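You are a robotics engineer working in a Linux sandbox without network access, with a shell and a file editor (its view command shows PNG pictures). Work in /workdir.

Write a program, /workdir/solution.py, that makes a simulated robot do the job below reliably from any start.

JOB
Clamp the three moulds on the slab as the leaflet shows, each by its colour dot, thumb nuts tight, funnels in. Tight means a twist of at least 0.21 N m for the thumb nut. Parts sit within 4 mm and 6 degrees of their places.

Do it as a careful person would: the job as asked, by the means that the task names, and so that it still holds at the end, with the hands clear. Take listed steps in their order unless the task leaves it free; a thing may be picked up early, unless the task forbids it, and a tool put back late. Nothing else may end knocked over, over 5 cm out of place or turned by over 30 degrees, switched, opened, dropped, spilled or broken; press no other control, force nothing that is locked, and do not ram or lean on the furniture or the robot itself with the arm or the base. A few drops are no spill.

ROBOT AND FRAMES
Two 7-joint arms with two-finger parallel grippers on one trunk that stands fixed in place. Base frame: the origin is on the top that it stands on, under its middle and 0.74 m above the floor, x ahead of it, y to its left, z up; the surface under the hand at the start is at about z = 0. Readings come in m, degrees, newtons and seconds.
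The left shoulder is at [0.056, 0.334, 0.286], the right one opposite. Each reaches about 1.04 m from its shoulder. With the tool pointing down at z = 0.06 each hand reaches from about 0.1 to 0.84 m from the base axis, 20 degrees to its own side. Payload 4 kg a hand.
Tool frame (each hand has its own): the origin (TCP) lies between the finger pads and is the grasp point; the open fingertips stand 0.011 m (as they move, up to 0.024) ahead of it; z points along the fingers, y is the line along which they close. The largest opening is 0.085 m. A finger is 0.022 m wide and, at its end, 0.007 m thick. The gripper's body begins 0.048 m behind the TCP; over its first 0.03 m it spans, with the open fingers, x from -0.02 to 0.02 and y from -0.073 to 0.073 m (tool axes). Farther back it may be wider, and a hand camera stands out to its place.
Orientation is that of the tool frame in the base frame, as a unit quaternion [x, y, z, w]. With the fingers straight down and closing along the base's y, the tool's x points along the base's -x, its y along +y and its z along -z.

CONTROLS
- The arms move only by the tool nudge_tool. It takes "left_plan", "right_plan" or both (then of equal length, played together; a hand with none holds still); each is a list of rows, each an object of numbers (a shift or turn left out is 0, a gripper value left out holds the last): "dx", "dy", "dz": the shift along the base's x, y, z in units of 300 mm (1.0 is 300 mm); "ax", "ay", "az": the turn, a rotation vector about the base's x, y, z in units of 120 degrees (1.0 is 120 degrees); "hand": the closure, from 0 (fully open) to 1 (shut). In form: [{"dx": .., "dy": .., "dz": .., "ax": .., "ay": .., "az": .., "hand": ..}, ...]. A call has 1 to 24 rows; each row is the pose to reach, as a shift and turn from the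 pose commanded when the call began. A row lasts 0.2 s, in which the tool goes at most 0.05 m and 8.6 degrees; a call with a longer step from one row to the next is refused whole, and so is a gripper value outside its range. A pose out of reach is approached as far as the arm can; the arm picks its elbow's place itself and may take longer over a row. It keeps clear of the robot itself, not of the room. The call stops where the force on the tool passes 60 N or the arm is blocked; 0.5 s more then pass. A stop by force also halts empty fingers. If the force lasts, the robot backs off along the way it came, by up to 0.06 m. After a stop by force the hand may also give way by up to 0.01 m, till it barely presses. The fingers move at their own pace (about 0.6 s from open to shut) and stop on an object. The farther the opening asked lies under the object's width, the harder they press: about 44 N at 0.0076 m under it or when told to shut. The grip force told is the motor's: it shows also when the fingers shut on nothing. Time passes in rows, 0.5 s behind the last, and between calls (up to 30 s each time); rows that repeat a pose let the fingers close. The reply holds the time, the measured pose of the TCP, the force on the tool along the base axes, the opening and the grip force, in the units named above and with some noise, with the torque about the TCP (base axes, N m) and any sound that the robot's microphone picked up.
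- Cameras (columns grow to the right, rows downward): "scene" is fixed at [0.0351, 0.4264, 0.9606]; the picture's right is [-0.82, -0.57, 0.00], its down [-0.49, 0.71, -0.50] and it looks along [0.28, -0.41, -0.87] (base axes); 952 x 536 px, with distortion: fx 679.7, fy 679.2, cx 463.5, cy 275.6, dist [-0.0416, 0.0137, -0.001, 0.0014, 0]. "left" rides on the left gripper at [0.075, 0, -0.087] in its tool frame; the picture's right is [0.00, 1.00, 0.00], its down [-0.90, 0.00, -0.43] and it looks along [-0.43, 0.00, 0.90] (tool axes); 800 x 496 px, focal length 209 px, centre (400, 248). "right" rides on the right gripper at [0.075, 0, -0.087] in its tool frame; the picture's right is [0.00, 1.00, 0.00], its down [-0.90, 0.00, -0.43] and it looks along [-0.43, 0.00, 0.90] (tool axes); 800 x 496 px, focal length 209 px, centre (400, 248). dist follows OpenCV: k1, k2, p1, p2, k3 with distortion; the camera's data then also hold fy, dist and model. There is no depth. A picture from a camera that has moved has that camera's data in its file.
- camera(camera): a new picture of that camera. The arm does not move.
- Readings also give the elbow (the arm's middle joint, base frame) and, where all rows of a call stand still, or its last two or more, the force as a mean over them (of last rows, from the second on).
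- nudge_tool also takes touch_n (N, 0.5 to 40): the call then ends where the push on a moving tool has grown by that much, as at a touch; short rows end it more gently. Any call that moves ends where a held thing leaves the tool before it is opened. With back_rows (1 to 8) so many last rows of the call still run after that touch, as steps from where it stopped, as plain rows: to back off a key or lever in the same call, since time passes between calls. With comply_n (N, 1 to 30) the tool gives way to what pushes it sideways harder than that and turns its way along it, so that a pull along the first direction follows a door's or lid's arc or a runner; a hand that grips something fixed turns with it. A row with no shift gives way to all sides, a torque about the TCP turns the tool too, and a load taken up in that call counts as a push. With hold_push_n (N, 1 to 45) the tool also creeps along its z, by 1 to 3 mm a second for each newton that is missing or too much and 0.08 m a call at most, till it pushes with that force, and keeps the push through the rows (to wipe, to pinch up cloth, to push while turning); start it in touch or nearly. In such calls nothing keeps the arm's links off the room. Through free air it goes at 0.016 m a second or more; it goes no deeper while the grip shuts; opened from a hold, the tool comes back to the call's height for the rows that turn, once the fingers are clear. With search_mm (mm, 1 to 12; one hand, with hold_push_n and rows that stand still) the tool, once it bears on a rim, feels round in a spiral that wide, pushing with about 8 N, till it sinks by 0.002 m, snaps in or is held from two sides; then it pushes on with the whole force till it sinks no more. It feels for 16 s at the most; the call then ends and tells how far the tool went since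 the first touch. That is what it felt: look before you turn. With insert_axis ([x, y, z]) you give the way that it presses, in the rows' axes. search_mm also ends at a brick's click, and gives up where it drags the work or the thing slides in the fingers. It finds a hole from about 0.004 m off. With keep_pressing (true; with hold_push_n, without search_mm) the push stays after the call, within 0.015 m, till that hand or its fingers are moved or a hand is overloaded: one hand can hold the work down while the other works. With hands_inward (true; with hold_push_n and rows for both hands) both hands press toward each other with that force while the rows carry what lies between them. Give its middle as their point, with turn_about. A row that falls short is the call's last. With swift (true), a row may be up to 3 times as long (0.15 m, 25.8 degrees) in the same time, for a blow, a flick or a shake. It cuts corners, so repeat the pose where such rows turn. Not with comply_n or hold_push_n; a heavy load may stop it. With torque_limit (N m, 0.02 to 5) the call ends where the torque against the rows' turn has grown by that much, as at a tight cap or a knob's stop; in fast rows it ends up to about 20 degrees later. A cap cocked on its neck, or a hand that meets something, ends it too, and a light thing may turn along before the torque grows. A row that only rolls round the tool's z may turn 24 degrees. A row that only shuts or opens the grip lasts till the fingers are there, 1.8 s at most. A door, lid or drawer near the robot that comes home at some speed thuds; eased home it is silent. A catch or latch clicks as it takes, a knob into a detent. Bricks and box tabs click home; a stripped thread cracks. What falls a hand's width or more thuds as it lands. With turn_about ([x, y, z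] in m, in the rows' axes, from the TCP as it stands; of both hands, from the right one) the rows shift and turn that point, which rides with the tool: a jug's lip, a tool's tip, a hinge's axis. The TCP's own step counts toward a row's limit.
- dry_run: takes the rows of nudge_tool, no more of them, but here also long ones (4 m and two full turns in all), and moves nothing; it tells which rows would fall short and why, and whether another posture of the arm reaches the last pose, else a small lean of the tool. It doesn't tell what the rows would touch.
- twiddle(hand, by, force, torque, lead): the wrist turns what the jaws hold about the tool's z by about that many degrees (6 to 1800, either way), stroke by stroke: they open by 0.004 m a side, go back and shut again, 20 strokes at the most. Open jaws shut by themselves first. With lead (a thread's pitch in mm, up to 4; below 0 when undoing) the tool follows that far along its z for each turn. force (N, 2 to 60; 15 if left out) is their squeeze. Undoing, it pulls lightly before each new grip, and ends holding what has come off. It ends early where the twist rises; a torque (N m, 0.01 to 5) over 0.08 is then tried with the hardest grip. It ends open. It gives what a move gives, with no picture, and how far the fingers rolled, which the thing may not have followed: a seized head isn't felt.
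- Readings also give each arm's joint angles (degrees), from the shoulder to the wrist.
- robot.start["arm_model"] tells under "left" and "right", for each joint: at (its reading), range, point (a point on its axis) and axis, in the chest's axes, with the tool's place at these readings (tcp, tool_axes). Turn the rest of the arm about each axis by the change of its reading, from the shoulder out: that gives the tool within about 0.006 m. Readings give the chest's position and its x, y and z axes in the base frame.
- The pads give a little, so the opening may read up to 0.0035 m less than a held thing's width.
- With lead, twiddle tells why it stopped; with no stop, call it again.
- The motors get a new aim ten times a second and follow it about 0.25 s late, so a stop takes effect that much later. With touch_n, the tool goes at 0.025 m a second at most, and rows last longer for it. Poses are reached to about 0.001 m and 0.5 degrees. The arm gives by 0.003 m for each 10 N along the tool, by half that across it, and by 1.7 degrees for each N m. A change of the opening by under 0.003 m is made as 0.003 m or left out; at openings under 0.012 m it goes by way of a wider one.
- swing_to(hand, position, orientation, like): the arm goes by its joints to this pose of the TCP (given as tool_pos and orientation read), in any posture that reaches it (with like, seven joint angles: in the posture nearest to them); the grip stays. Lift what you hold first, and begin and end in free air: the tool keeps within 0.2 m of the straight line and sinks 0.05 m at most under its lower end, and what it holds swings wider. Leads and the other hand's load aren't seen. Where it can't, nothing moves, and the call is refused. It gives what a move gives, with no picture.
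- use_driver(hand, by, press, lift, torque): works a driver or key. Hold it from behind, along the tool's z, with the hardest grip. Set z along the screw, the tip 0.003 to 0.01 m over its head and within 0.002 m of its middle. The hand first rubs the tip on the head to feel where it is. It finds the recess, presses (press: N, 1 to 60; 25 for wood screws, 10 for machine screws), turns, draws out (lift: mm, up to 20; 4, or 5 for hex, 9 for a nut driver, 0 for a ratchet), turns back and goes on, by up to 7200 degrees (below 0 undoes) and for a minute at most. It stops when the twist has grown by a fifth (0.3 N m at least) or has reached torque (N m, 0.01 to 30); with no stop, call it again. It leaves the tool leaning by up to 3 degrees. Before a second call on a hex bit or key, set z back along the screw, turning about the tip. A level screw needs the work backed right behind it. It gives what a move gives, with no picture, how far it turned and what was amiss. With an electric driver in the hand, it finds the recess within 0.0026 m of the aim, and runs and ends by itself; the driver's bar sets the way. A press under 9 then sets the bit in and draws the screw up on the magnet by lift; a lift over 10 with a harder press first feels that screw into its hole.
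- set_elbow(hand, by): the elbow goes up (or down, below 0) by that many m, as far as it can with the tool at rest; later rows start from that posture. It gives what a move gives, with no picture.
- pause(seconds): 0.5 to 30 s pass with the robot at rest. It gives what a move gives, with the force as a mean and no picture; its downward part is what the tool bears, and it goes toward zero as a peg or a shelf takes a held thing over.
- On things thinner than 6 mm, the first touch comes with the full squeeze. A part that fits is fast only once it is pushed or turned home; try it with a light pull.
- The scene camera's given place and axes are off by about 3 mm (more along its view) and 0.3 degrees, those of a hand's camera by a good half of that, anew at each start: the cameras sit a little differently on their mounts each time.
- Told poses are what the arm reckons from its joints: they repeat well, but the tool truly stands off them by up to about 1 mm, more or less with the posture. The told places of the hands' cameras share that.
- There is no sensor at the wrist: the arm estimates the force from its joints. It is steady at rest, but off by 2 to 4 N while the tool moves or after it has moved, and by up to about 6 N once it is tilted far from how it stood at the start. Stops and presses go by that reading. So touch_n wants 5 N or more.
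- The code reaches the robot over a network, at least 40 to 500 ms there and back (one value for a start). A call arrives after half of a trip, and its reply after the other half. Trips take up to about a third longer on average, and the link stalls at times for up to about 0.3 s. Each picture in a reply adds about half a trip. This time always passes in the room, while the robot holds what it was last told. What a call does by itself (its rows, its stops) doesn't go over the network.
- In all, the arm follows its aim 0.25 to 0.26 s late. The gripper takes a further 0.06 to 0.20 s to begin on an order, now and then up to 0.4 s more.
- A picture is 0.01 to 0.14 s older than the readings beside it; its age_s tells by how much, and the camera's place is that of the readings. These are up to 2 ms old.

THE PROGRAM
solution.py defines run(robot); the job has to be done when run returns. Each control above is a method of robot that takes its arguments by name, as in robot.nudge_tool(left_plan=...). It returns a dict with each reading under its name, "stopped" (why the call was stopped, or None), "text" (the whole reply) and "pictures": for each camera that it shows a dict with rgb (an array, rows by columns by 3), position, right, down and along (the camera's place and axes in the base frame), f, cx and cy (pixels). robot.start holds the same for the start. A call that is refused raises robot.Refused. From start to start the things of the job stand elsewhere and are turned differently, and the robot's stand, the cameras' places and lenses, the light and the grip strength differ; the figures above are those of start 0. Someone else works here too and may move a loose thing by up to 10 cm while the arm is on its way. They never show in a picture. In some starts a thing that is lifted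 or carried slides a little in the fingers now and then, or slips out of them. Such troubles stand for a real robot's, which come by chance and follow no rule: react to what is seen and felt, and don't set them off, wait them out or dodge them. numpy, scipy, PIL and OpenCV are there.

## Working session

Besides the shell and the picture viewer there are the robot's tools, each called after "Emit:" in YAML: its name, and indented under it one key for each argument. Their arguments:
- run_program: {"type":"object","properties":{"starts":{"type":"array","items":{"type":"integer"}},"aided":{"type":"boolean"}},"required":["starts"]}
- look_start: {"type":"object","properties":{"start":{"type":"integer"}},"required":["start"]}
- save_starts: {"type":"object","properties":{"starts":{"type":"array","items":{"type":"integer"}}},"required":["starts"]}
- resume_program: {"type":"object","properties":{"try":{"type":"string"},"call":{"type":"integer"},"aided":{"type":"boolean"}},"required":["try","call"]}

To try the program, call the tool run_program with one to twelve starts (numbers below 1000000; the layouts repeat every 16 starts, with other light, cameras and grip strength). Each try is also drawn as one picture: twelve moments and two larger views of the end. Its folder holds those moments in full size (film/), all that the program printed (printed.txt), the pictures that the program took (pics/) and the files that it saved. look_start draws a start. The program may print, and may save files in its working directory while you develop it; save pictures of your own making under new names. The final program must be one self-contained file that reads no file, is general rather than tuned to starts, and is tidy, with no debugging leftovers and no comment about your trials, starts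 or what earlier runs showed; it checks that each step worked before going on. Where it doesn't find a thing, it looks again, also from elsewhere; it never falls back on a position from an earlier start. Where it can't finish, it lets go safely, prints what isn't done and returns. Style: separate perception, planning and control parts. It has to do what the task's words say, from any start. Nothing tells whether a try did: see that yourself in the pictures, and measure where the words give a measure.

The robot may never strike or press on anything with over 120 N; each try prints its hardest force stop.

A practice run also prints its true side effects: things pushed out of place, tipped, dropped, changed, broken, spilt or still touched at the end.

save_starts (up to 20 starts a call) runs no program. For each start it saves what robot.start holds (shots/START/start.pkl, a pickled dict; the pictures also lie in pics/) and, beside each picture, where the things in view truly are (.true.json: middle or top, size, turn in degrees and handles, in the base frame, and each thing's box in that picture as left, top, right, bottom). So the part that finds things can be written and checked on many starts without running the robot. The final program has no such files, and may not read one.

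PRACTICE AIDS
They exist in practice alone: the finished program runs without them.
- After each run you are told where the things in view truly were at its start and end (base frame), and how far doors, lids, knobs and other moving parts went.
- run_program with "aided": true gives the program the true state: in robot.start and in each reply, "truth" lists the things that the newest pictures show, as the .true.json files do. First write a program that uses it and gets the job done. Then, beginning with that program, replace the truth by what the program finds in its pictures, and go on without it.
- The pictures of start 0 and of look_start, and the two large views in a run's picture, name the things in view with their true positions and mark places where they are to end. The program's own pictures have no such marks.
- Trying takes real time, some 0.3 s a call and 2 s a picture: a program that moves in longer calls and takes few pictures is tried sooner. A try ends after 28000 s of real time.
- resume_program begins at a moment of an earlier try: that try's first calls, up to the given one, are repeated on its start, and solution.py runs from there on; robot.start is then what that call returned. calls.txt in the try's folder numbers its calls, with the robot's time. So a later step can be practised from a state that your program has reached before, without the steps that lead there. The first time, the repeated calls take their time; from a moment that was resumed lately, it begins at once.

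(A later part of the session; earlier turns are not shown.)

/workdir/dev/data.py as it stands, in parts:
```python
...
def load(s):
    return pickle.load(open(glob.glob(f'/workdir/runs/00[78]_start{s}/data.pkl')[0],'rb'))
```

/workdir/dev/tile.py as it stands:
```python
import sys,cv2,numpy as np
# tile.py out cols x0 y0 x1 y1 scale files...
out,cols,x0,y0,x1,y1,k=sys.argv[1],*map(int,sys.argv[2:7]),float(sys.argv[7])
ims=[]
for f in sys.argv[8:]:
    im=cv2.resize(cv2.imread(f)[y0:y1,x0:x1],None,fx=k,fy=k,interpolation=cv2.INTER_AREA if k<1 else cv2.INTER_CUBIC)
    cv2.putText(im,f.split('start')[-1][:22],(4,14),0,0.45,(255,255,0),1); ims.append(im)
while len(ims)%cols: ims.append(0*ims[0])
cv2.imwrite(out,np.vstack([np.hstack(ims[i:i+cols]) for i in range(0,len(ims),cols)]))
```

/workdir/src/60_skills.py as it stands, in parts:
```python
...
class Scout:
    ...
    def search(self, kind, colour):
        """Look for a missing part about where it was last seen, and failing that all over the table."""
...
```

```bash
cd /workdir; grep -n "TROUBLE\|INJECT\|=== \|close look\|twiddle\|gripped" runs/023_start265/log.txt | tail -50 | cut -c1-200; echo; grep -n "TROUBLE\|INJECT\|=== \|close look" runs/023_start275/log.txt | cut -c1-200 | head -60
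```

```text
312: 878 #511   stopped twiddle the jaws are shut, and hold nothing
313: 878 #511 twiddle 0.0 0.0 d[270.1 105.2 115.7] r[94.0 153.4 -0.4]
315: 878 #511 TROUBLE the nut has come off its stud
317: 929 #530 close look nut 1.48 [0.333 0.156 0.014] 91
321: 929 #530 === transfer nut left 9.0 False lean 42 60
328: 956 #545 gripped 0.0229 0.03 36.6 [1.6, 1.9, 5.3]
330: 958 #546 TROUBLE the nut did not come between the fingers
332:1000 #562 close look nut 1.42 [0.328 0.151 0.014] 91
336:1000 #562 === transfer nut left 9.0 False lean 42 60
343:1029 #577 gripped 0.0235 0.03 36.2 [6.5, 7.6, 2.7]
345:1031 #578 TROUBLE the nut did not come between the fingers
349:1109 #612 close look nut 1.35 [0.326 0.151 0.014] 91
353:1109 #612 === transfer nut left 9.1 False lean 42 60
360:1138 #627 gripped 0.0241 0.03 36.5 [4.1, 9.9, 1.4]
362:1141 #628 TROUBLE the nut did not come between the fingers
364:1182 #644 close look nut 1.43 [0.325 0.154 0.013] 90
368:1182 #644 === transfer nut left 9.4 False lean 42 60
375:1209 #657 gripped 0.0 0.03 28.5 [1.1, 0.1, 8.3]
377:1210 #658 TROUBLE the nut did not come between the fingers
379:1251 #674 close look nut 1.19 [0.316 0.151 0.013] 92
383:1251 #674 === transfer nut left 8.9 False lean 54 45
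390:1281 #689 gripped 0.0 0.03 27.2 [-0.2, -1.2, -1.9]
392:1282 #690 TROUBLE the nut did not come between the fingers
395:1315 #709 === transfer nut right 0.5 True lean 0 0
402:1338 #721 gripped 0.0287 0.03 36.9 [1.0, 1.2, 2.6]
418:1356 #735 twiddle 30.0 0.0441 d[269.5 103.9 118.3] r[-157.8 -85.4 0.2]
420:1420 #737 twiddle 910.0 0.0435 d[270.5 102.9 113.5] r[71.1 -164.9 -0.7]
422:1492 #739 twiddle 900.0 0.0435 d[270.3 102.8 110.1] r[71.3 -165.2 -0.4]
424:1542 #741   stopped twiddle the twist at the wrist rose to the torque asked for
425:1542 #741 twiddle 373.0 0.0435 d[270.5 103.0 108.4] r[173.0 48.9 0.0]
429:1544 #744 === transfer nut right 2.1 False lean 15 15
436:1570 #757 gripped 0.0296 0.03 36.9 [0.9, 0.7, 3.4]
446:1590 #773 === transfer nut left 0.4 True lean 0 0
453:1621 #790 gripped 0.0296 0.03 36.4 [0.9, -2.0, -0.4]
469:1640 #804 twiddle 30.0 0.0435 d[255.6 -139.4 115.9] r[-5.0 -179.4 0.2]
471:1703 #806 twiddle 810.0 0.0435 d[255.4 -139.8 113.0] r[-130.9 -123.4 0.2]
473:1775 #808 twiddle 900.0 0.0435 d[255.4 -139.8 109.7] r[-130.6 -122.7 -0.2]
475:1827 #810   stopped twiddle the twist at the wrist rose to the torque asked for
476:1827 #810 twiddle 438.0 0.0429 d[254.5 -139.7 108.4] r[77.2 -162.5 0.4]
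480:1830 #813 === transfer funnel left 5.9 True lean 52 15
487:1852 #825 gripped 0.036 0.036 37.2 [-2.7, 3.5, 9.1]
506:1880 #842 === transfer funnel right 0.5 True lean 0 0
513:1914 #859 gripped 0.036 0.036 37.0 [0.6, 1.5, 2.4]
525:1926 #870 INJECT funnel 13.5 7
527:1933 #875 TROUBLE injected slip
531:1977 #889 close look funnel 1.7 [ 0.261 -0.032  0.101] 2
535:1977 #889 === transfer funnel left 0.4 True lean 0 0
542:2021 #907 gripped 0.0357 0.036 37.1 [-2.6, -0.3, 0.0]
558:2038 #924 === transfer funnel left 1.6 True lean 15 15
565:2059 #934 gripped 0.0357 0.036 36.7 [0.0, 1.0, -0.1]

2:  40 #18 INJECT roll False
6: 136 #37 close look frame 1.8 [0.358 0.068 0.022] 0
10: 136 #37 === transfer frame left 0.2 True lean 0 0
32: 211 #70 === transfer pink block right 0.9 True lean 0 0
56: 294 #112 === transfer blue block right 4.0 False lean 15 15
73: 352 #140 === transfer blue block right 0.4 True lean 0 0
92: 390 #166 INJECT blue block 13.6 5
94: 398 #171 TROUBLE injected slip
98: 440 #186 close look blue block 1.88 [0.223 0.041 0.045] 0
102: 440 #186 === transfer blue block right 0.3 True lean 0 0
125: 490 #216 === transfer yellow block right 3.3 True lean 15 15
144: 532 #244 INJECT yellow block 2.9 -9
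146: 541 #249 TROUBLE injected slip
150: 584 #264 close look yellow block 1.95 [ 0.214 -0.031  0.045] 4
154: 584 #264 === transfer yellow block right 0.7 True lean 4 0
177: 637 #296 === transfer pink cover left 2.0 True lean 15 15
201: 693 #329 === transfer blue cover right 1.5 True lean 0 0
224: 756 #363 === transfer yellow cover left 0.8 True lean 0 0
247: 812 #397 === transfer bar right 3.8 True lean 30 30
264: 858 #425 INJECT bar 12.0 -3
266: 867 #430 TROUBLE injected slip
270: 911 #444 close look bar 1.4 [0.231 0.033 0.083] 51
275: 911 #444 === shove bar left [ 0.06  -0.003  0.   ] d[200.0 34.1 113.9] r[4.4 179.9 -0.0]
277: 948 #453 TROUBLE there was no way to take the bar
279: 992 #468 close look bar 1.96 [0.266 0.029 0.027] 0
284: 992 #468 === shove bar left [0.003 0.06  0.   ] d[258.2 -127.4 49.9] r[-179.9 4.5 0.0]
286:1022 #474 TROUBLE there was no way to take the bar
289:1067 #494 === transfer bar right 4.5 False lean 0 0
296:1094 #500 TROUBLE the bar is not where it was
297:1100 #502 === transfer bar left 14.4 False lean 60 60
310:1155 #529 TROUBLE the bar met something on its way down
315:1219 #548 close look bar 2.15 [0.39  0.21  0.005] 0
319:1219 #548 === transfer bar left 0.6 True lean 0 0
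340:1274 #580 === transfer nut left 2.5 False lean 15 15
357:1360 #612 === transfer nut right 0.5 True lean 0 0
374:1408 #642 INJECT nut 0.0 0
376:1417 #647 TROUBLE injected slip
380:1469 #664 close look nut 1.84 [0.222 0.151 0.095] 1
384:1469 #664 === transfer nut right 0.4 True lean 1 0
402:1706 #690 === transfer nut left 3.0 False lean 15 15
419:1784 #724 === transfer nut left 0.4 True lean 0 0
436:1821 #750 INJECT nut 0.0 0
438:1830 #755 TROUBLE injected slip
442:1884 #772 close look nut 1.86 [ 0.21  -0.091  0.095] 1
446:1884 #772 === transfer nut left 0.5 True lean 1 0
464:2114 #799 === transfer funnel left 0.4 True lean 0 0
483:2150 #825 INJECT funnel 3.1 19
485:2158 #830 TROUBLE injected slip
489:2204 #844 close look funnel 1.38 [ 0.214 -0.05   0.09 ] 61
493:2204 #844 === transfer funnel left 3.4 True lean 31 30
516:2255 #876 === transfer funnel left 1.3 True lean 0 0
539:2304 #908 === transfer funnel left 3.6 True lean 34 30
```

```bash
cd /workdir; grep -n "INJECT\|=== \|close look\|loose bar\|lowered\|gripped\|in hand" runs/023_start266/log.txt | sed -n '/INJECT bar/,$p' | head -40 | cut -c1-200; ls runs/023_start266 | grep -v "^o"
```

```text
343: 891 #556 INJECT bar 12.0 3
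349: 932 #575 close look bar 1.36 [0.22  0.079 0.084] 90
353: 932 #575 === transfer bar right 6.2 False lean 0 32
354: 948 #578 loose bar 1.00 108 90
357: 948 #580 loose bar 1.00 90 90
360: 959 #590 gripped 0.0121 0.012 25.0 [-1.6, 1.7, -1.1]
361: 961 #593 in hand d[-0.0 -0.5 1.0] r[-0.1 -0.1 -0.2] agr 1.00 36 1 [2.   0.15 1.11 0.49 0.87 0.08]
362: 963 #595 in hand d[-0.0 -0.5 1.2] r[-0.1 0.2 -0.1] agr 1.00 36 1 [2.   0.15 1.15 0.49 0.9  0.08]
365: 969 #598 in hand d[-0.0 -0.5 1.0] r[-0.1 0.2 -0.1] agr 1.00 36 1 [2.   0.15 1.12 0.49 0.85 0.08]
368: 974 #603 lowered d[0.0 0.2 -0.3] r[0.2 0.0 0.4] [-1.2, 0.5, 7.3]
369: 978 #606 loose bar 0.84 89 125
370: 978 #606 === transfer bar right 9.5 False lean 35 32
371: 984 #609 loose bar 0.66 108 124
374: 986 #611 loose bar 0.63 90 124
377: 996 #621 gripped 0.0121 0.012 24.5 [-0.5, 1.6, -1.3]
378: 999 #624 in hand d[-0.0 -0.4 2.3] r[-0.0 -0.8 0.1] agr 1.00 38 1 [2.   0.15 1.22 0.49 0.91 0.08]
379:1000 #626 in hand d[-0.0 -0.5 3.0] r[-0.1 -0.4 0.2] agr 1.00 38 1 [2.   0.15 1.19 0.49 0.88 0.08]
382:1006 #629 in hand d[0.0 -0.5 3.3] r[-0.1 -0.0 0.2] agr 1.00 38 1 [2.   0.14 1.14 0.49 0.81 0.07]
385:1011 #634 lowered d[0.2 -0.4 0.2] r[0.0 0.3 0.2] [-3.5, 0.7, 6.1]
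386:1014 #637 loose bar 0.86 88 125
387:1014 #637 === transfer bar right 9.6 False lean 35 32
388:1021 #640 loose bar 0.63 108 124
391:1022 #642 loose bar 0.64 90 124
394:1030 #649 gripped 0.0121 0.012 24.6 [-2.2, 1.4, 0.5]
395:1033 #652 in hand d[-0.1 -0.6 2.9] r[-0.1 -1.9 0.1] agr 1.00 38 1 [2.   0.15 1.26 0.49 0.96 0.09]
396:1035 #654 in hand d[-0.1 -0.6 3.8] r[-0.1 -1.3 0.1] agr 1.00 38 1 [2.   0.14 1.22 0.49 0.89 0.08]
399:1041 #657 in hand d[-0.0 -0.6 4.1] r[-0.1 -1.0 0.2] agr 1.00 38 1 [2.   0.14 1.17 0.49 0.84 0.07]
403:1046 #661 lowered d[-0.8 0.1 0.7] r[0.2 0.0 -0.2] [-1.5, 1.7, 0.1]
404:1048 #664 loose bar 0.89 88 125
405:1048 #664 === transfer bar right 9.6 False lean 35 32
406:1055 #667 loose bar 0.68 108 125
409:1056 #669 loose bar 0.50 90 124
412:1067 #679 gripped 0.0121 0.012 25.0 [-1.1, 2.6, 0.1]
413:1070 #682 in hand d[-0.0 -0.5 2.3] r[-0.1 -1.5 0.2] agr 1.00 38 1 [2.   0.15 1.19 0.49 0.87 0.08]
414:1071 #684 in hand d[-0.0 -0.5 2.8] r[-0.1 -1.0 0.2] agr 1.00 38 1 [2.   0.15 1.22 0.49 0.84 0.08]
417:1077 #687 in hand d[-0.0 -0.5 3.1] r[-0.0 -0.8 0.2] agr 1.00 38 1 [2.   0.14 1.11 0.49 0.8  0.07]
420:1082 #692 lowered d[0.2 0.2 -0.1] r[0.1 0.2 -0.1] [-1.4, 1.5, 7.2]
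421:1085 #695 loose bar 0.86 86 125
422:1085 #695 === transfer bar right 9.6 False lean 35 32
423:1092 #698 loose bar 0.69 108 124
calls.txt
film
film.png
log.txt
pics
printed.txt
s133.pkl
s166.pkl
s178.pkl
s186.pkl
s215.pkl
solution.py
```

```bash
cd /workdir; sed -n 300,395p runs/023_start265/log.txt | cut -c1-170 | grep -v "state s" | head -64
```

```text
 864 #503 sight slab 0.87 157 d[0.7 -0.4 0.8] r[0.0 0.0 0.2] [0.12 0.1  0.23 0.07 0.08 0.08]
 864 #503   pic o071
 864 #503 line up d[-0.2 -0.2 -0.5] r[-0.2 0.3 0.1]
 869 #507   stopped nudge_tool stopped in row 12 (right hand): the force on the tool changed by as much as was asked; the commanded pose now lies on the row's line, as fa
 869 #507 nut touch 7.3 [-0.6, 0.6, 1.3]
 869 #508 in hand d[-1.6 0.1 1.1] r[-0.5 0.0 0.3] agr 0.98 54 1 [0.4  0.09 0.55 0.46 0.93 0.47]
 869 #508 sight slab 0.87 157 d[0.8 -0.8 1.0] r[0.0 0.0 0.1] [0.11 0.1  0.22 0.07 0.08 0.07]
 869 #508   pic o072
 869 #508 nut check True [ 0.7 -1.1 -7.8]
 875 #509   TEXT t axes: [[1.0, 0.0, 0.0], [0.0, 1.0, 0.0], [0.0, 0.0, 1.0]] heard: thud fingers rolled: 30.0 strokes: 1
 875 #509 twiddle 30.0 0.0447 d[268.9 105.3 117.2] r[93.5 152.7 -0.9]
 875 #509 square d[1.7 -0.5 -1.9] r[1.0 0.5 0.0]
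 878 #511   stopped twiddle the jaws are shut, and hold nothing
 878 #511 twiddle 0.0 0.0 d[270.1 105.2 115.7] r[94.0 153.4 -0.4]
 878 #511 LOST nut
 878 #511 TROUBLE the nut has come off its stud
 912 #523 guesses [(np.float64(1.42), array([0.333, 0.156, 0.014]), 92), (0.0, array([-0.079, -0.08 ,  0.026]), 6), (0.0, array([-0.086,  0.092,  0.024]), 2), (0.0, array
 929 #530 close look nut 1.48 [0.333 0.156 0.014] 91
 929 #530   pic o073
 929 #530   pic o074
 929 #530   pic o075
 929 #530 === transfer nut left 9.0 False lean 42 60
 944 #533 loose nut 1.00 64 91
 944 #533   pic o076
 944 #533 pick nut True d[-0.8 -0.3 0.1] r[0.2 0.4 0.6]
 945 #535 loose nut 0.95 64 91
 945 #535   pic o077
 945 #535 pick nut True d[-0.8 -0.3 0.3] r[-0.0 -0.1 1.0]
 956 #545 gripped 0.0229 0.03 36.6 [1.6, 1.9, 5.3]
 958 #546 LOST nut
 958 #546 TROUBLE the nut did not come between the fingers
 981 #555 guesses [(np.float64(1.3), array([0.328, 0.151, 0.013]), 91), (0.0, array([0.629, 0.457, 0.01 ]), 159), (0.0, array([0.591, 0.497, 0.003]), 10), (0.0, array([0.
1000 #562 close look nut 1.42 [0.328 0.151 0.014] 91
1000 #562   pic o078
1000 #562   pic o079
1000 #562   pic o080
1000 #562 === transfer nut left 9.0 False lean 42 60
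1017 #565 loose nut 0.97 64 91
1017 #565   pic o081
1017 #565 pick nut True d[-0.9 -0.2 0.6] r[-0.2 -0.6 1.3]
1018 #567 loose nut 0.92 64 91
1018 #567   pic o082
1018 #567 pick nut True d[-0.8 -0.2 0.5] r[-0.0 -0.2 1.7]
1029 #577 gripped 0.0235 0.03 36.2 [6.5, 7.6, 2.7]
1031 #578 LOST nut
1031 #578 TROUBLE the nut did not come between the fingers
1068 #599 follow slab [(np.float64(0.94), 'd[-0.7 -0.1 -0.2] r[-0.0 -0.0 0.3]'), (np.float64(0.94), 'd[-0.8 -0.1 -0.3] r[-0.0 -0.0 0.3]')]
1068 #599 stock: missing [('nut', '')] ['pink', 'blue', 'yellow']
1091 #605 guesses [(np.float64(1.3), array([0.326, 0.151, 0.013]), 91), (0.0, array([-0.027,  0.089,  0.056]), 1), (0.0, array([0.169, 0.502, 0.088]), 3), (0.0, array([-0
1109 #612 close look nut 1.35 [0.326 0.151 0.014] 91
1109 #612   pic o083
1109 #612   pic o084
1109 #612   pic o085
1109 #612 === transfer nut left 9.1 False lean 42 60
1126 #615 loose nut 0.98 64 91
1126 #615   pic o086
1126 #615 pick nut True d[-0.4 -0.4 0.8] r[-0.0 -0.3 1.6]
1127 #617 loose nut 0.89 64 90
1127 #617   pic o087
1127 #617 pick nut True d[-0.5 -0.5 0.9] r[-0.2 -0.8 1.5]
1138 #627 gripped 0.0241 0.03 36.5 [4.1, 9.9, 1.4]
1141 #628 LOST nut
1141 #628 TROUBLE the nut did not come between the fingers
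1164 #637 guesses [(np.float64(1.41), array([0.325, 0.154, 0.014]), 91), (np.float64(0.91), array([0.559, 0.419, 0.055]), 140), (0.0, array([0.584, 0.478, 0.013]), 10)]
```

```bash
cd /workdir; R=runs/023_start265; sed -n 280,300p $R/log.txt | cut -c1-170; python3 dev/tile.py /tmp/w/a.png 3 350 380 750 780 1.25 $R/o070_aim.jpg $R/o071_aim.jpg $R/o072_aim.jpg $R/o073_search.jpg $R/o076_pick.jpg $R/o077_pick.jpg; grep -h "nut touch\|nut check" runs/02[0-3]*/log.txt | awk '{print $4,$5,$6,$7,$8,$9}' | paste - - | awk '{print $2}' | sort -n | tr '\n' ' '
```

```text
 794 #467 LOST bar
 810 #474 guesses [(np.float64(1.57), array([ 0.263, -0.016,  0.073]), 0)]
 826 #480 close look bar 1.5 [ 0.263 -0.016  0.073] 0
 826 #480   pic o065
 826 #480   pic o066
 826 #480   pic o067
 826 #480 === transfer nut right 2.4 True lean 0 0
 840 #483 loose nut 0.94 64 0
 840 #483   pic o068
 840 #483 pick nut True d[0.7 2.9 0.0] r[0.0 0.0 0.0]
 842 #485 loose nut 0.86 64 0
 842 #485   pic o069
 842 #485 pick nut True d[1.4 2.5 0.0] r[0.0 0.0 0.0]
 853 #495 gripped 0.0299 0.03 36.6 [0.7, 0.9, 2.1]
 856 #498 in hand d[-1.1 -0.0 1.1] r[-0.2 0.6 0.1] agr 1.00 54 1 [0.36 0.1  0.52 0.46 1.01 0.46]
 860 #500 in hand d[-1.5 -0.0 1.6] r[-0.3 0.7 0.3] agr 0.98 54 1 [0.33 0.09 0.48 0.45 0.93 0.46]
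 860 #500 sight slab 0.96 161 d[1.4 -0.8 0.2] r[0.0 -0.0 0.4] [0.12 0.13 0.25 0.07 0.08 0.07]
 860 #500   pic o070
 860 #500 line up d[-0.5 0.9 -43.6] r[-0.9 -0.5 -0.1]
 864 #503 in hand d[-1.4 -0.0 1.6] r[-0.4 0.8 0.4] agr 1.00 54 1 [0.31 0.08 0.44 0.45 0.86 0.46]
 864 #503 sight slab 0.87 157 d[0.7 -0.4 0.8] r[0.0 0.0 0.2] [0.12 0.1  0.23 0.07 0.08 0.08]
4.9 5.0 5.3 5.4 5.5 5.5 5.6 5.8 5.8 5.8 5.9 5.9 6.0 6.0 6.0 6.1 6.1 6.2 6.2 6.2 6.3 6.3 6.3 6.4 6.4 6.5 6.5 6.5 6.5 6.5 6.6 6.6 6.6 6.6 6.7 6.7 6.8 6.8 6.8 6.9 7.0 7.0 7.2 7.2 7.2 7.3 7.4 8.1 8.1 8.3 8.3 8.7 9.2 9.4 
```

View /tmp/w/a.png

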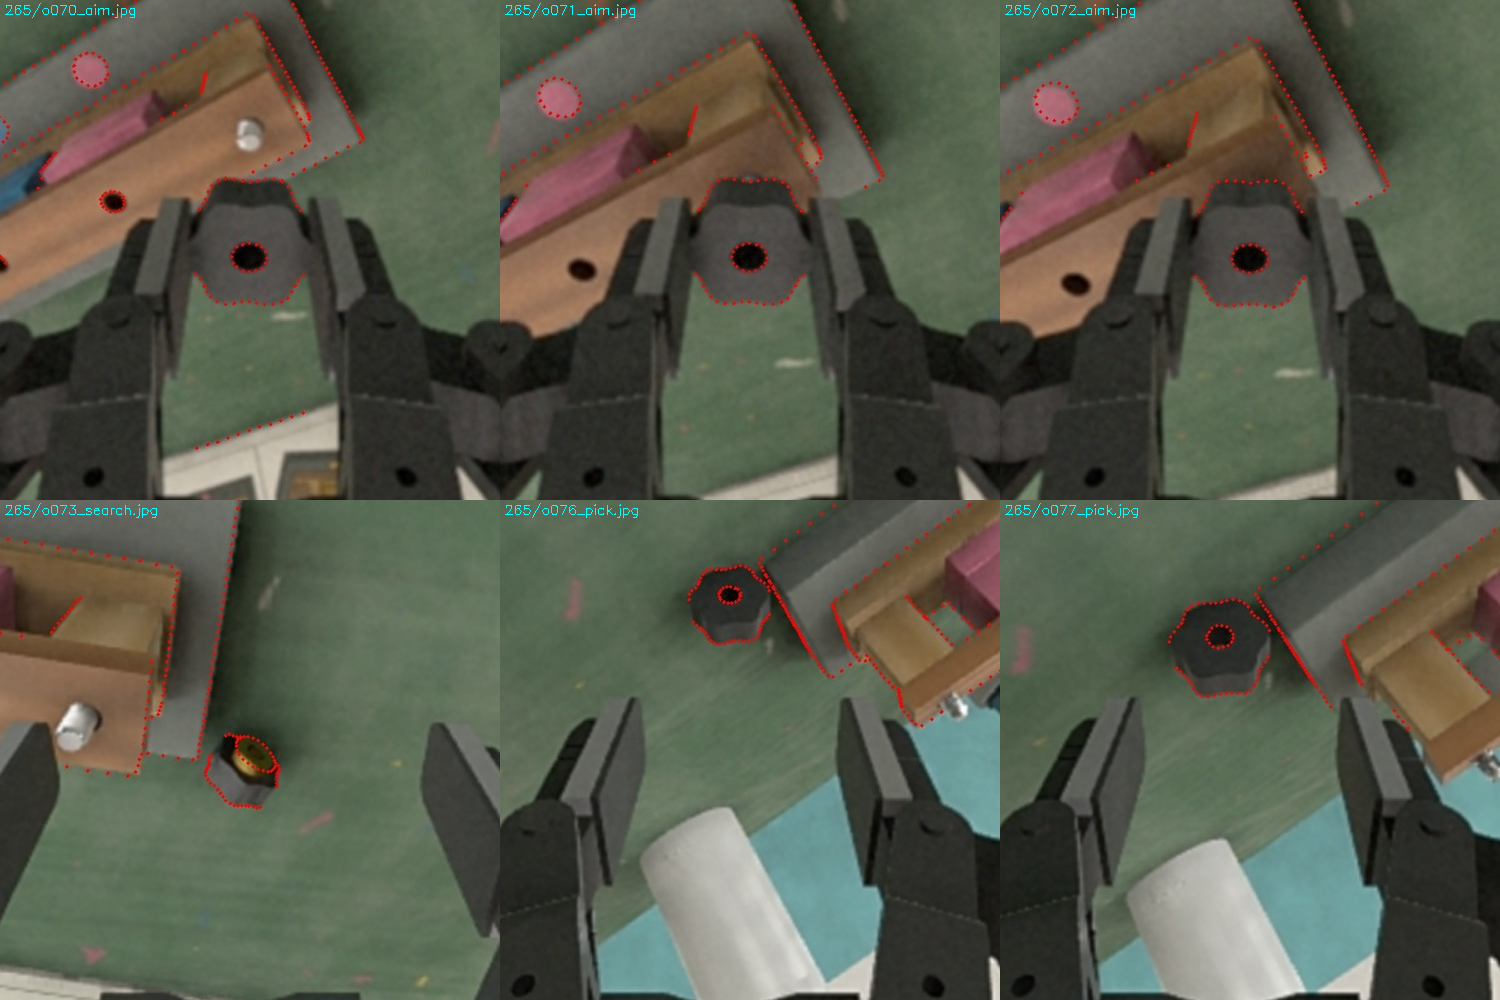

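```bash
cd /workdir; for f in runs/01[6-9]*/log.txt runs/02*/log.txt; do awk -v f=$f '/nut touch/{t=$0; n=""} /nut check/{c=$0; getline a; getline b; split(f,p,"/"); if (t ~ /touch (7\.[2-9]|[89]|1)/ || c ~ /False/) {print p[2], "|", substr(t,11,50), "|", substr(c,11,45), "|", substr(a,11,60)}}' $f; done | cut -c1-200; grep -l "come off" runs/*/log.txt
```

```text
021_start227 | nut touch 8.1 [-2.7, -3.8, 0.5] | nut check True [-0.2  1.  -7.9] | twiddle 30.0 0.0428 d[210.1 -91.8 114.7] r[-42.5 174.2 1.8]
021_start231 | nut touch 7.2 [1.0, 0.4, 1.8] | nut check True [ 0.5 -0.4 -7.3] | twiddle 30.0 0.0456 d[219.2 -48.7 114.9] r[-119.5 -133.8 -0.
021_start233 | nut touch 7.2 [-1.2, -0.5, 1.3] | nut check True [-0.2  0.2 -7.1] | twiddle 30.0 0.0449 d[256.9 -138.2 115.4] r[-51.7 -171.9 -0.
021_start235 | nut touch 9.4 [-1.8, 0.0, 0.1] | nut check True [ 0.2 -0.8 -7.1] | twiddle 30.0 0.0453 d[364.1 324.0 112.6] r[-0.9 179.8 -1.1]
021_start235 | nut touch 8.7 [-0.6, 0.6, 0.1] | nut check True [ 0.2 -0.8 -8.7] | twiddle 30.0 0.0439 d[368.9 80.6 117.7] r[126.0 128.5 -0.2]
022_start262 | nut touch 8.3 [-1.1, 1.9, 1.2] | nut check True [-0.9 -1.5 -8.5] | twiddle 30.0 0.0455 d[208.3 247.0 115.2] r[179.5 3.1 -1.4]
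023_start263 | nut touch 8.3 [-0.6, 0.8, 0.7] | nut check True [ 0.8 -0.1 -8.3] | twiddle 30.0 0.0435 d[460.6 -19.5 115.0] r[80.5 160.7 -0.4]
023_start265 | nut touch 7.3 [-0.6, 0.6, 1.3] | nut check True [ 0.7 -1.1 -7.8] |   TEXT t axes: [[1.0, 0.0, 0.0], [0.0, 1.0, 0.0], [0.0, 0.0,
023_start265 | nut touch 8.1 [-0.4, 1.7, 2.2] | nut check True [-0.3 -0.2 -8.2] | twiddle 30.0 0.0441 d[269.5 103.9 118.3] r[-157.8 -85.4 0.2]
023_start272 | nut touch 9.2 [-0.2, -0.4, 0.2] | nut check True [-0.6  1.7 -6.3] | twiddle 30.0 0.0461 d[236.9 -46.0 113.5] r[-120.5 -132.9 1.1
023_start274 | nut touch 7.2 [2.8, 1.5, 1.5] | nut check True [ 0.3 -0.5 -7.3] | twiddle 30.0 0.0452 d[297.7 41.8 114.9] r[-0.0 -179.5 -0.0]
023_start278 | nut touch 7.4 [-0.3, -1.5, 1.2] | nut check True [ 0.2  0.5 -6.9] | twiddle 30.0 0.0436 d[337.4 37.4 114.8] r[131.9 122.0 0.4]
runs/022_start269/log.txt
runs/023_start265/log.txt
runs/023_start272/log.txt
```

```bash
cd /workdir; sed -n 500,512p runs/023_start265/calls.txt; grep -n "come off" -B14 runs/022_start269/log.txt | cut -c1-160 | head -40; python3 - <<'E'
import pickle
d=pickle.load(open('/workdir/shots/300/start.pkl','rb'))
for j in d['arm_model']['left']['joints'] if 'joints' in d['arm_model']['left'] else []: print(j['range'])
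E
```

```text
500 860.4 s camera
501 862.9 s nudge_tool
502 863.8 s nudge_tool
503 863.9 s camera
504 864.8 s nudge_tool
505 865.5 s nudge_tool
506 866.3 s nudge_tool
507 869.2 s nudge_tool
508 869.3 s camera
509 874.6 s twiddle
510 875.5 s nudge_tool
511 877.9 s twiddle
512 879.4 s pause
275- 809 #435   pic o062
276- 809 #435   pic o063
277- 809 #435 === transfer nut left 3.4 True lean 50 0
278- 821 #439 loose nut 1.00 53 47
279- 821 #439   pic o064
280- 821 #439 pick nut True d[1.3 1.2 1.2] r[-2.6 1.4 -0.5]
281- 822 #441 loose nut 1.00 53 48
282- 822 #441   pic o065
283- 822 #441 pick nut True d[1.1 0.7 0.8] r[-1.5 1.3 0.1]
284- 839 #451 twiddle 30.0 0.0441 d[441.3 222.9 110.0] r[-27.8 135.6 41.4]
285- 839 #451 square d[10.6 15.2 4.9] r[-35.9 32.4 -10.3]
286- 861 #453   stopped twiddle the grip shut on nothing
287- 861 #453 twiddle 60.0 0.0133 d[444.4 232.3 125.6] r[163.2 -72.3 -0.5]
288- 861 #453 LOST nut
289: 861 #453 TROUBLE the nut has come off its stud
```

```bash
cd /workdir; cat > solution.py <<'E'
import numpy as np
def run(robot):
    S='right'
    def show(tag,r):
        print(tag,np.round(np.array(r[S+'_tool_pos'])*1e3,1),r[S+'_contact_force'],r[S+'_ft_torque'],r[S+'_finger_gap'],r[S+'_joint angles'][-1],(r['stopped'] or '')[:90],'HEARD' if 'heard' in r['text'] else '')
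    def truth():
        r=robot.camera(camera=S); T=r['truth']; T=T['things'] if isinstance(T,dict) else T
        for t in T:
            if any(k in t['name'] for k in('nut','slab','stud')): print('   ',t['name'],t.get('centre'),t.get('yaw'),t.get('tilt'))
    def go(tag,dz=0,az=0,n=3,**k):
        r=robot.nudge_tool(**{S+'_plan':[dict(dz=dz/300*(i+1)/n,az=az/120*(i+1)/n) for i in range(n)]},**k); show(tag,r); return r
    show('start',robot.start); truth()
    go('pull',3,touch_n=7); truth()
    go('down',-6,n=6,touch_n=8); truth()
    go('roll',0,-60,n=4); truth()
    go('pull',3,touch_n=7); truth()
    go('down',-6,n=6,touch_n=8)
    r=robot.nudge_tool(**{S+'_plan':[{},{}]},hold_push_n=8,search_mm=3,insert_axis=[0,0,-1]); show('feel',r); print(r['text'][:300]); truth()
    go('pull',3,touch_n=7); truth()
    go('down',-6,n=6,touch_n=8); truth()
    go('roll',0,-60,n=4); truth()
    go('pull',3,touch_n=7); truth()
E
```

```text
(no output)
```

Emit:
resume_program:
  try: "023_start265"
  call: 507
  aided: true

```text
start 265: the program ran to its end; ended at 901 s after 20 calls; force stops 0; side effects: knob is still touched; picture: runs/024_start265/film.png
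truly, at the start (base frame, m): clamping slab middle [0.264, -0.016, 0.045], turned -93.0 degrees; pocket frame middle [0.136, 0.013, 0.023], turned 93.0 degrees; clamp bar middle [0.309, -0.233, 0.006], turned -2.0 degrees; pink mould block middle [0.402, 0.016, 0.015], turned 163.0 degrees; pink mould cover middle [0.311, 0.199, 0.011], turned -50.0 degrees; small funnel middle [0.238, -0.383, 0.022], turned 18.0 degrees; blue mould block middle [0.41, 0.198, 0.015], turned 142.0 degrees; blue mould cover middle [0.341, 0.327, 0.011], turned 118.0 degrees; small funnel middle [0.295, -0.281, 0.012], turned -79.0 degrees; yellow mould block middle [0.484, 0.393, 0.015], turned -143.0 degrees; yellow mould cover middle [0.188, 0.227, 0.011], turned -111.0 degrees; small funnel middle [0.413, -0.295, 0.033], turned -80.0 degrees; thumb nut middle [0.249, -0.442, 0.009], turned 122.0 degrees; thumb nut middle [0.329, -0.395, 0.009], turned 86.0 degrees; funnel holder middle [0.354, -0.306, 0.014], turned -80.0 degrees; leaflet middle [0.601, 0.014, 0.133], turned -97.0 degrees
truly, at the end (base frame, m): clamping slab middle [0.263, -0.016, 0.045], turned -93.0 degrees; pocket frame middle [0.263, -0.016, 0.045], turned 87.0 degrees; clamp bar middle [0.263, -0.015, 0.074], turned 87.0 degrees; pink mould block middle [0.266, 0.044, 0.037], turned -93.0 degrees; pink mould cover middle [0.266, 0.045, 0.057], turned -93.0 degrees; small funnel middle [0.238, -0.383, 0.022], turned 18.0 degrees; blue mould block middle [0.263, -0.016, 0.037], turned 86.0 degrees; blue mould cover middle [0.263, -0.016, 0.057], turned 87.0 degrees; small funnel middle [0.295, -0.281, 0.012], turned -79.0 degrees; yellow mould block middle [0.26, -0.075, 0.037], turned -94.0 degrees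; yellow mould cover middle [0.26, -0.075, 0.057], turned 87.0 degrees; small funnel middle [0.413, -0.295, 0.033], turned -80.0 degrees; thumb nut middle [0.249, -0.442, 0.009], turned 122.0 degrees; thumb nut middle [0.269, 0.106, 0.096], turned 6.0 degrees; leaflet middle [0.601, 0.014, 0.133], turned -97.0 degrees; funnel holder middle [0.354, -0.306, 0.014], turned -80.0 degrees
.5] [-0.4, 0.0, 1.4] [0.01, 0.01, 0.38] 0.0287 82.6  
    clamping slab [0.264, -0.016, 0.045] -93.0 0
    thumb nut [0.249, -0.442, 0.009] 122.0 0
    thumb nut [0.271, 0.105, 0.096] 124.0 0
roll [271.4 107.5 115.1] [5.4, 3.5, 0.9] [-0.25, 0.31, 0.17] 0.0287 34.5  
    clamping slab [0.264, -0.016, 0.045] -93.0 0
    thumb nut [0.249, -0.442, 0.009] 122.0 0
    thumb nut [0.271, 0.105, 0.096] 64.0 0
pull [270.1 107.6 115.3] [0.3, 1.7, 2.6] [-0.26, 0.1, 0.06] 0.0287 34.3 stopped in row 3 (right hand): the force on the tool changed by as much as was asked; the  
    clamping slab [0.263, -0.016, 0.045] -93.0 0
    thumb nut [0.249, -0.442, 0.009] 122.0 0
    thumb nut [0.27, 0.106, 0.096] 64.0 0
down [270.1 107.5 115.3] [0.9, 1.3, 2.7] [-0.1, 0.27, 0.09] 0.0287 34.7 stopped in row 6 (right hand): the force on the tool changed by as much as was asked; the  
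feel [269.6 107.5 114.8] [11.7, -0.5, 7.1] [-0.27, 0.33, 0.19] 0.0284 34.2  
clock: 894.5
left_tool_pos: [0.2696, 0.5994, 0.3303]
left_orientation: [-0.707, 0.708, -0.001, -0.001]
left_contact_force: [-0.1, -0.6, -0.7]
left_mean force: [-0.15, -0.52, -0.77]
left_ft_torque: [0.27, -0.06, -0.25]
left_finger_gap: 0.0496
left_gripper_force: 0.1
left_joint angles: [-42.6, 4.5, 10
    clamping slab [0.263, -0.016, 0.045] -93.0 0
    thumb nut [0.249, -0.442, 0.009] 122.0 0
    thumb nut [0.27, 0.106, 0.096] 66.0 0
pull [268.8 107.5 114.6] [-0.4, 1.8, 0.6] [-0.15, 0.16, 0.16] 0.0284 34.3 stopped in row 3 (right hand): the force on the tool changed by as much as was asked; the  
    clamping slab [0.263, -0.016, 0.045] -93.0 0
    thumb nut [0.249, -0.442, 0.009] 122.0 0
    thumb nut [0.269, 0.106, 0.096] 67.0 0
down [268.7 107.5 114.6] [0.1, 1.8, 0.7] [-0.17, 0.18, 0.15] 0.0284 34.2 stopped in row 5 (right hand): the force on the tool changed by as much as was asked; the  
    clamping slab [0.263, -0.016, 0.045] -93.0 0
    thumb nut [0.249, -0.442, 0.009] 122.0 0
    thumb nut [0.269, 0.106, 0.096] 66.0 0
roll [270.4 106.6 114.6] [4.5, -0.7, 0.8] [0.03, 0.21, 0.2] 0.0284 -13.4  
    clamping slab [0.263, -0.016, 0.045] -93.0 0
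    thumb nut [0.249, -0.442, 0.009] 122.0 0
    thumb nut [0.269, 0.106, 0.096] 6.0 0
pull [270.5 106.6 114.6] [1.7, 0.4, 1.0] [-0.12, 0.07, 0.14] 0.0284 -13.5 stopped in row 3 (right hand): the force on the tool changed by as much as was asked; the  
    clamping slab [0.263, -0.016, 0.045] -93.0 0
    thumb nut [0.249, -0.442, 0.009] 122.0 0
    thumb nut [0.269, 0.106, 0.096] 6.0 0
```

```bash
cd /workdir; grep -v "249, -0.442\|clamping" runs/024_start265/printed.txt | head -12 | cut -c1-200
```

```text
start [269.3 107.1 118. ] [-0.6, 0.6, 1.3] [-0.01, -0.03, 0.3] 0.0296 82.7 stopped in row 12 (right hand): the force on the tool changed by as much as was asked; the 
    thumb nut [0.27, 0.107, 0.098] 119.0 2
pull [269.3 107.4 121. ] [0.7, 1.1, 2.1] [-0.11, 0.14, 0.18] 0.0296 82.6  
    thumb nut [0.27, 0.107, 0.101] 119.0 2
down [269.3 106.6 115.5] [-0.4, 0.0, 1.4] [0.01, 0.01, 0.38] 0.0287 82.6  
    thumb nut [0.271, 0.105, 0.096] 124.0 0
roll [271.4 107.5 115.1] [5.4, 3.5, 0.9] [-0.25, 0.31, 0.17] 0.0287 34.5  
    thumb nut [0.271, 0.105, 0.096] 64.0 0
pull [270.1 107.6 115.3] [0.3, 1.7, 2.6] [-0.26, 0.1, 0.06] 0.0287 34.3 stopped in row 3 (right hand): the force on the tool changed by as much as was asked; the  
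    thumb nut [0.27, 0.106, 0.096] 64.0 0
down [270.1 107.5 115.3] [0.9, 1.3, 2.7] [-0.1, 0.27, 0.09] 0.0287 34.7 stopped in row 6 (right hand): the force on the tool changed by as much as was asked; the  
feel [269.6 107.5 114.8] [11.7, -0.5, 7.1] [-0.27, 0.33, 0.19] 0.0284 34.2  
```

```bash
cd /workdir; python3 - <<'E'
s=open('solution.py').read()
s=s[:s.index("    show('start'")]+'''    show('start',robot.start)
    r=robot.nudge_tool(**{S+'_plan':[{},{}]},hold_push_n=8,search_mm=3,insert_axis=[0,0,-1]); show('feel',r); print(r['stopped']); truth()
    go('pull',3,touch_n=7); truth()
    go('down',-6,n=6,touch_n=8); truth()
    go('pull',4,n=8,touch_n=7); truth()
    go('down',-6,n=6,touch_n=8); truth()
    go('roll',0,-20,n=2)
    go('pull',4,n=8,touch_n=7); truth()
    go('down',-6,n=6,touch_n=8); truth()
    go('roll',0,-20,n=2)
    go('pull',4,n=8,touch_n=7); truth()
'''
s=s.replace("if any(k in t['name'] for k in('nut','slab','stud'))","if 'nut' in t['name'] and t['centre'][2]>0.05")
open('solution.py','w').write(s)
E
```

```text
(no output)
```

Emit:
resume_program:
  try: "023_start265"
  call: 507
  aided: true

```text
start 265: the program ran to its end; ended at 902 s after 18 calls; force stops 0; side effects: knob is still touched; picture: runs/025_start265/film.png
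truly, at the start (base frame, m): clamping slab middle [0.264, -0.016, 0.045], turned -93.0 degrees; pocket frame middle [0.136, 0.013, 0.023], turned 93.0 degrees; clamp bar middle [0.309, -0.233, 0.006], turned -2.0 degrees; pink mould block middle [0.402, 0.016, 0.015], turned 163.0 degrees; pink mould cover middle [0.311, 0.199, 0.011], turned -50.0 degrees; small funnel middle [0.238, -0.383, 0.022], turned 18.0 degrees; blue mould block middle [0.41, 0.198, 0.015], turned 142.0 degrees; blue mould cover middle [0.341, 0.327, 0.011], turned 118.0 degrees; small funnel middle [0.295, -0.281, 0.012], turned -79.0 degrees; yellow mould block middle [0.484, 0.393, 0.015], turned -143.0 degrees; yellow mould cover middle [0.188, 0.227, 0.011], turned -111.0 degrees; small funnel middle [0.413, -0.295, 0.033], turned -80.0 degrees; thumb nut middle [0.249, -0.442, 0.009], turned 122.0 degrees; thumb nut middle [0.329, -0.395, 0.009], turned 86.0 degrees; funnel holder middle [0.354, -0.306, 0.014], turned -80.0 degrees; leaflet middle [0.601, 0.014, 0.133], turned -97.0 degrees
truly, at the end (base frame, m): clamping slab middle [0.264, -0.016, 0.045], turned -93.0 degrees; pocket frame middle [0.264, -0.015, 0.045], turned 87.0 degrees; clamp bar middle [0.264, -0.015, 0.074], turned 87.0 degrees; pink mould block middle [0.267, 0.044, 0.037], turned -94.0 degrees; pink mould cover middle [0.267, 0.045, 0.057], turned -93.0 degrees; blue mould block middle [0.264, -0.015, 0.037], turned 86.0 degrees; blue mould cover middle [0.264, -0.016, 0.057], turned 87.0 degrees; yellow mould block middle [0.26, -0.075, 0.037], turned -94.0 degrees; yellow mould cover middle [0.26, -0.074, 0.057], turned 87.0 degrees; thumb nut middle [0.249, -0.442, 0.009], turned 122.0 degrees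; thumb nut middle [0.271, 0.106, 0.096], turned 84.0 degrees; leaflet middle [0.601, 0.014, 0.133], turned -97.0 degrees
start [269.3 107.1 118. ] [-0.6, 0.6, 1.3] [-0.01, -0.03, 0.3] 0.0296 82.7 stopped in row 12 (right hand): the force on the tool changed by as much as was asked; the 
feel [269.8 106.2 114.8] [-2.7, -2.3, 9.5] [-0.26, 0.1, 0.13] 0.0284 81.2  
None
    thumb nut [0.271, 0.106, 0.096] 125.0 0
pull [269.8 106.2 114.8] [-2.4, 0.0, 4.0] [-0.27, 0.04, 0.17] 0.0284 80.4  
    thumb nut [0.271, 0.106, 0.096] 124.0 0
down [269.8 106.2 114.8] [-0.7, 0.9, 1.8] [-0.26, 0.05, 0.18] 0.0284 80.3 stopped in row 6 (right hand): the force on the tool changed by as much as was asked; the  
    thumb nut [0.271, 0.106, 0.096] 124.0 0
pull [270.6 106.4 119.4] [0.7, 0.9, 1.9] [-0.26, 0.16, 0.13] 0.0284 80.3  
    thumb nut [0.272, 0.106, 0.1] 124.0 0
down [270.3 106.3 114.8] [-0.5, 0.0, 6.8] [-0.25, 0.04, 0.24] 0.0284 80.2  
    thumb nut [0.272, 0.106, 0.096] 124.0 0
roll [270.3 106.5 114.8] [-0.3, 1.1, 6.5] [-0.14, 0.15, 0.18] 0.0284 64.0  
pull [270.3 106.4 114.8] [1.3, 5.8, -1.7] [-0.1, 0.09, 0.18] 0.0284 64.0  
    thumb nut [0.271, 0.106, 0.096] 104.0 0
down [270.3 106.4 114.8] [0.7, 2.8, 2.3] [-0.11, 0.1, 0.19] 0.0284 63.9 stopped in row 6 (right hand): the force on the tool changed by as much as was asked; the  
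    thumb nut [0.271, 0.106, 0.096] 104.0 0
roll [270.6 106.7 114.7] [0.6, 3.7, 0.5] [-0.1, 0.0, 0.1] 0.0284 46.9  
pull [270.6 106.7 114.7] [0.3, 1.6, 0.9] [-0.06, 0.01, 0.07] 0.0284 46.8 stopped in row 8 (right hand): the force on the tool changed by as much as was asked; the  
    thumb nut [0.271, 0.106, 0.096] 84.0 0
```

```bash
cd /workdir; grep -H " sight " runs/01[89]*/log.txt runs/02[0-3]*/log.txt | grep -v "sight slab" | python3 -c "
import sys,re,collections
c=collections.Counter();n=0
for l in sys.stdin:
    m=re.search(r'runs/(\S+)/log.*sight (.*?) (\d\.\d\d) (\d+) ',l); n+=1
    if float(m[3])<0.5 and int(m[4])>=40: c[m[1],m[2],m[3],m[4]]+=1
print(n)
for k in sorted(c): print(k,c[k])
"; grep -H " after: " runs/01[89]*/log.txt runs/02[0-3]*/log.txt | python3 -c "
import sys,re,collections
z=collections.defaultdict(list)
for l in sys.stdin:
    m=re.search(r'runs/(\S+)/log.*after: (.*?) (\d\.\d\d) (\d+) d\[(\S+) (\S+) (\S+)\]',l)
    if m and float(m[3])>0.4: z[m[2].split()[-1]].append((float(m[7]),m[1][-3:]))
for k,v in z.items(): v.sort(); print(k,len(v),v[:7],v[-4:])
"; grep -n "AGREEMENT =\|AGREEMENT," src/*.py | head -4
```

```text
964
('023_start272', 'bar', '0.10', '116') 1
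('023_start272', 'bar', '0.13', '91') 1
('023_start272', 'bar', '0.31', '49') 1
('023_start272', 'bar', '0.32', '50') 1
('023_start272', 'bar', '0.33', '45') 1
('023_start272', 'bar', '0.34', '44') 1
('023_start272', 'bar', '0.34', '59') 1
('023_start272', 'bar', '0.34', '62') 1
('023_start272', 'bar', '0.36', '73') 1
('023_start272', 'bar', '0.39', '71') 1
('023_start272', 'bar', '0.40', '62') 1
frame 42 [(-0.9, '265'), (-0.8, '273'), (-0.7, '229'), (-0.6, '210'), (-0.6, '222'), (-0.6, '262'), (-0.6, '265')] [(0.5, '235'), (0.5, '271'), (0.6, '263'), (1.0, '239')]
block 134 [(-2.5, '265'), (-2.2, '209'), (-2.2, '237'), (-2.2, '251'), (-2.2, '272'), (-2.2, '274'), (-2.1, '211')] [(0.2, '239'), (0.2, '271'), (0.4, '261'), (0.9, '273')]
cover 123 [(-1.9, '211'), (-1.7, '251'), (-1.6, '220'), (-1.6, '237'), (-1.6, '239'), (-1.6, '271'), (-1.6, '274')] [(0.4, '270'), (0.6, '263'), (0.6, '271'), (0.7, '260')]
bar 54 [(-0.8, '227'), (-0.7, '261'), (-0.7, '268'), (-0.7, '275'), (-0.7, '276'), (-0.6, '217'), (-0.6, '239')] [(1.9, '220'), (2.0, '272'), (2.1, '272'), (2.2, '209')]
nut 78 [(-2.3, '223'), (-2.2, '210'), (-2.1, '209'), (-2.1, '263'), (-2.1, '267'), (-1.9, '269'), (-1.7, '209')] [(-0.1, '222'), (0.0, '222'), (0.1, '272'), (0.1, '273')]
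funnel 259 [(-10.7, '272'), (-10.4, '272'), (-10.3, '272'), (-10.2, '272'), (-10.1, '272'), (-10.0, '272'), (-9.8, '272')] [(2.8, '268'), (3.3, '210'), (3.3, '223'), (3.8, '235')]
src/35_detection.py:7:POOR_AGREEMENT, GOOD_AGREEMENT, CLOSE_AGREEMENT = 0.5, 0.6, 0.8
src/35_detection.py:8:SURE_AGREEMENT = {"nut": GOOD_AGREEMENT, "funnel": 0.75}  # a round outline fits fairly well in wrong poses too
```

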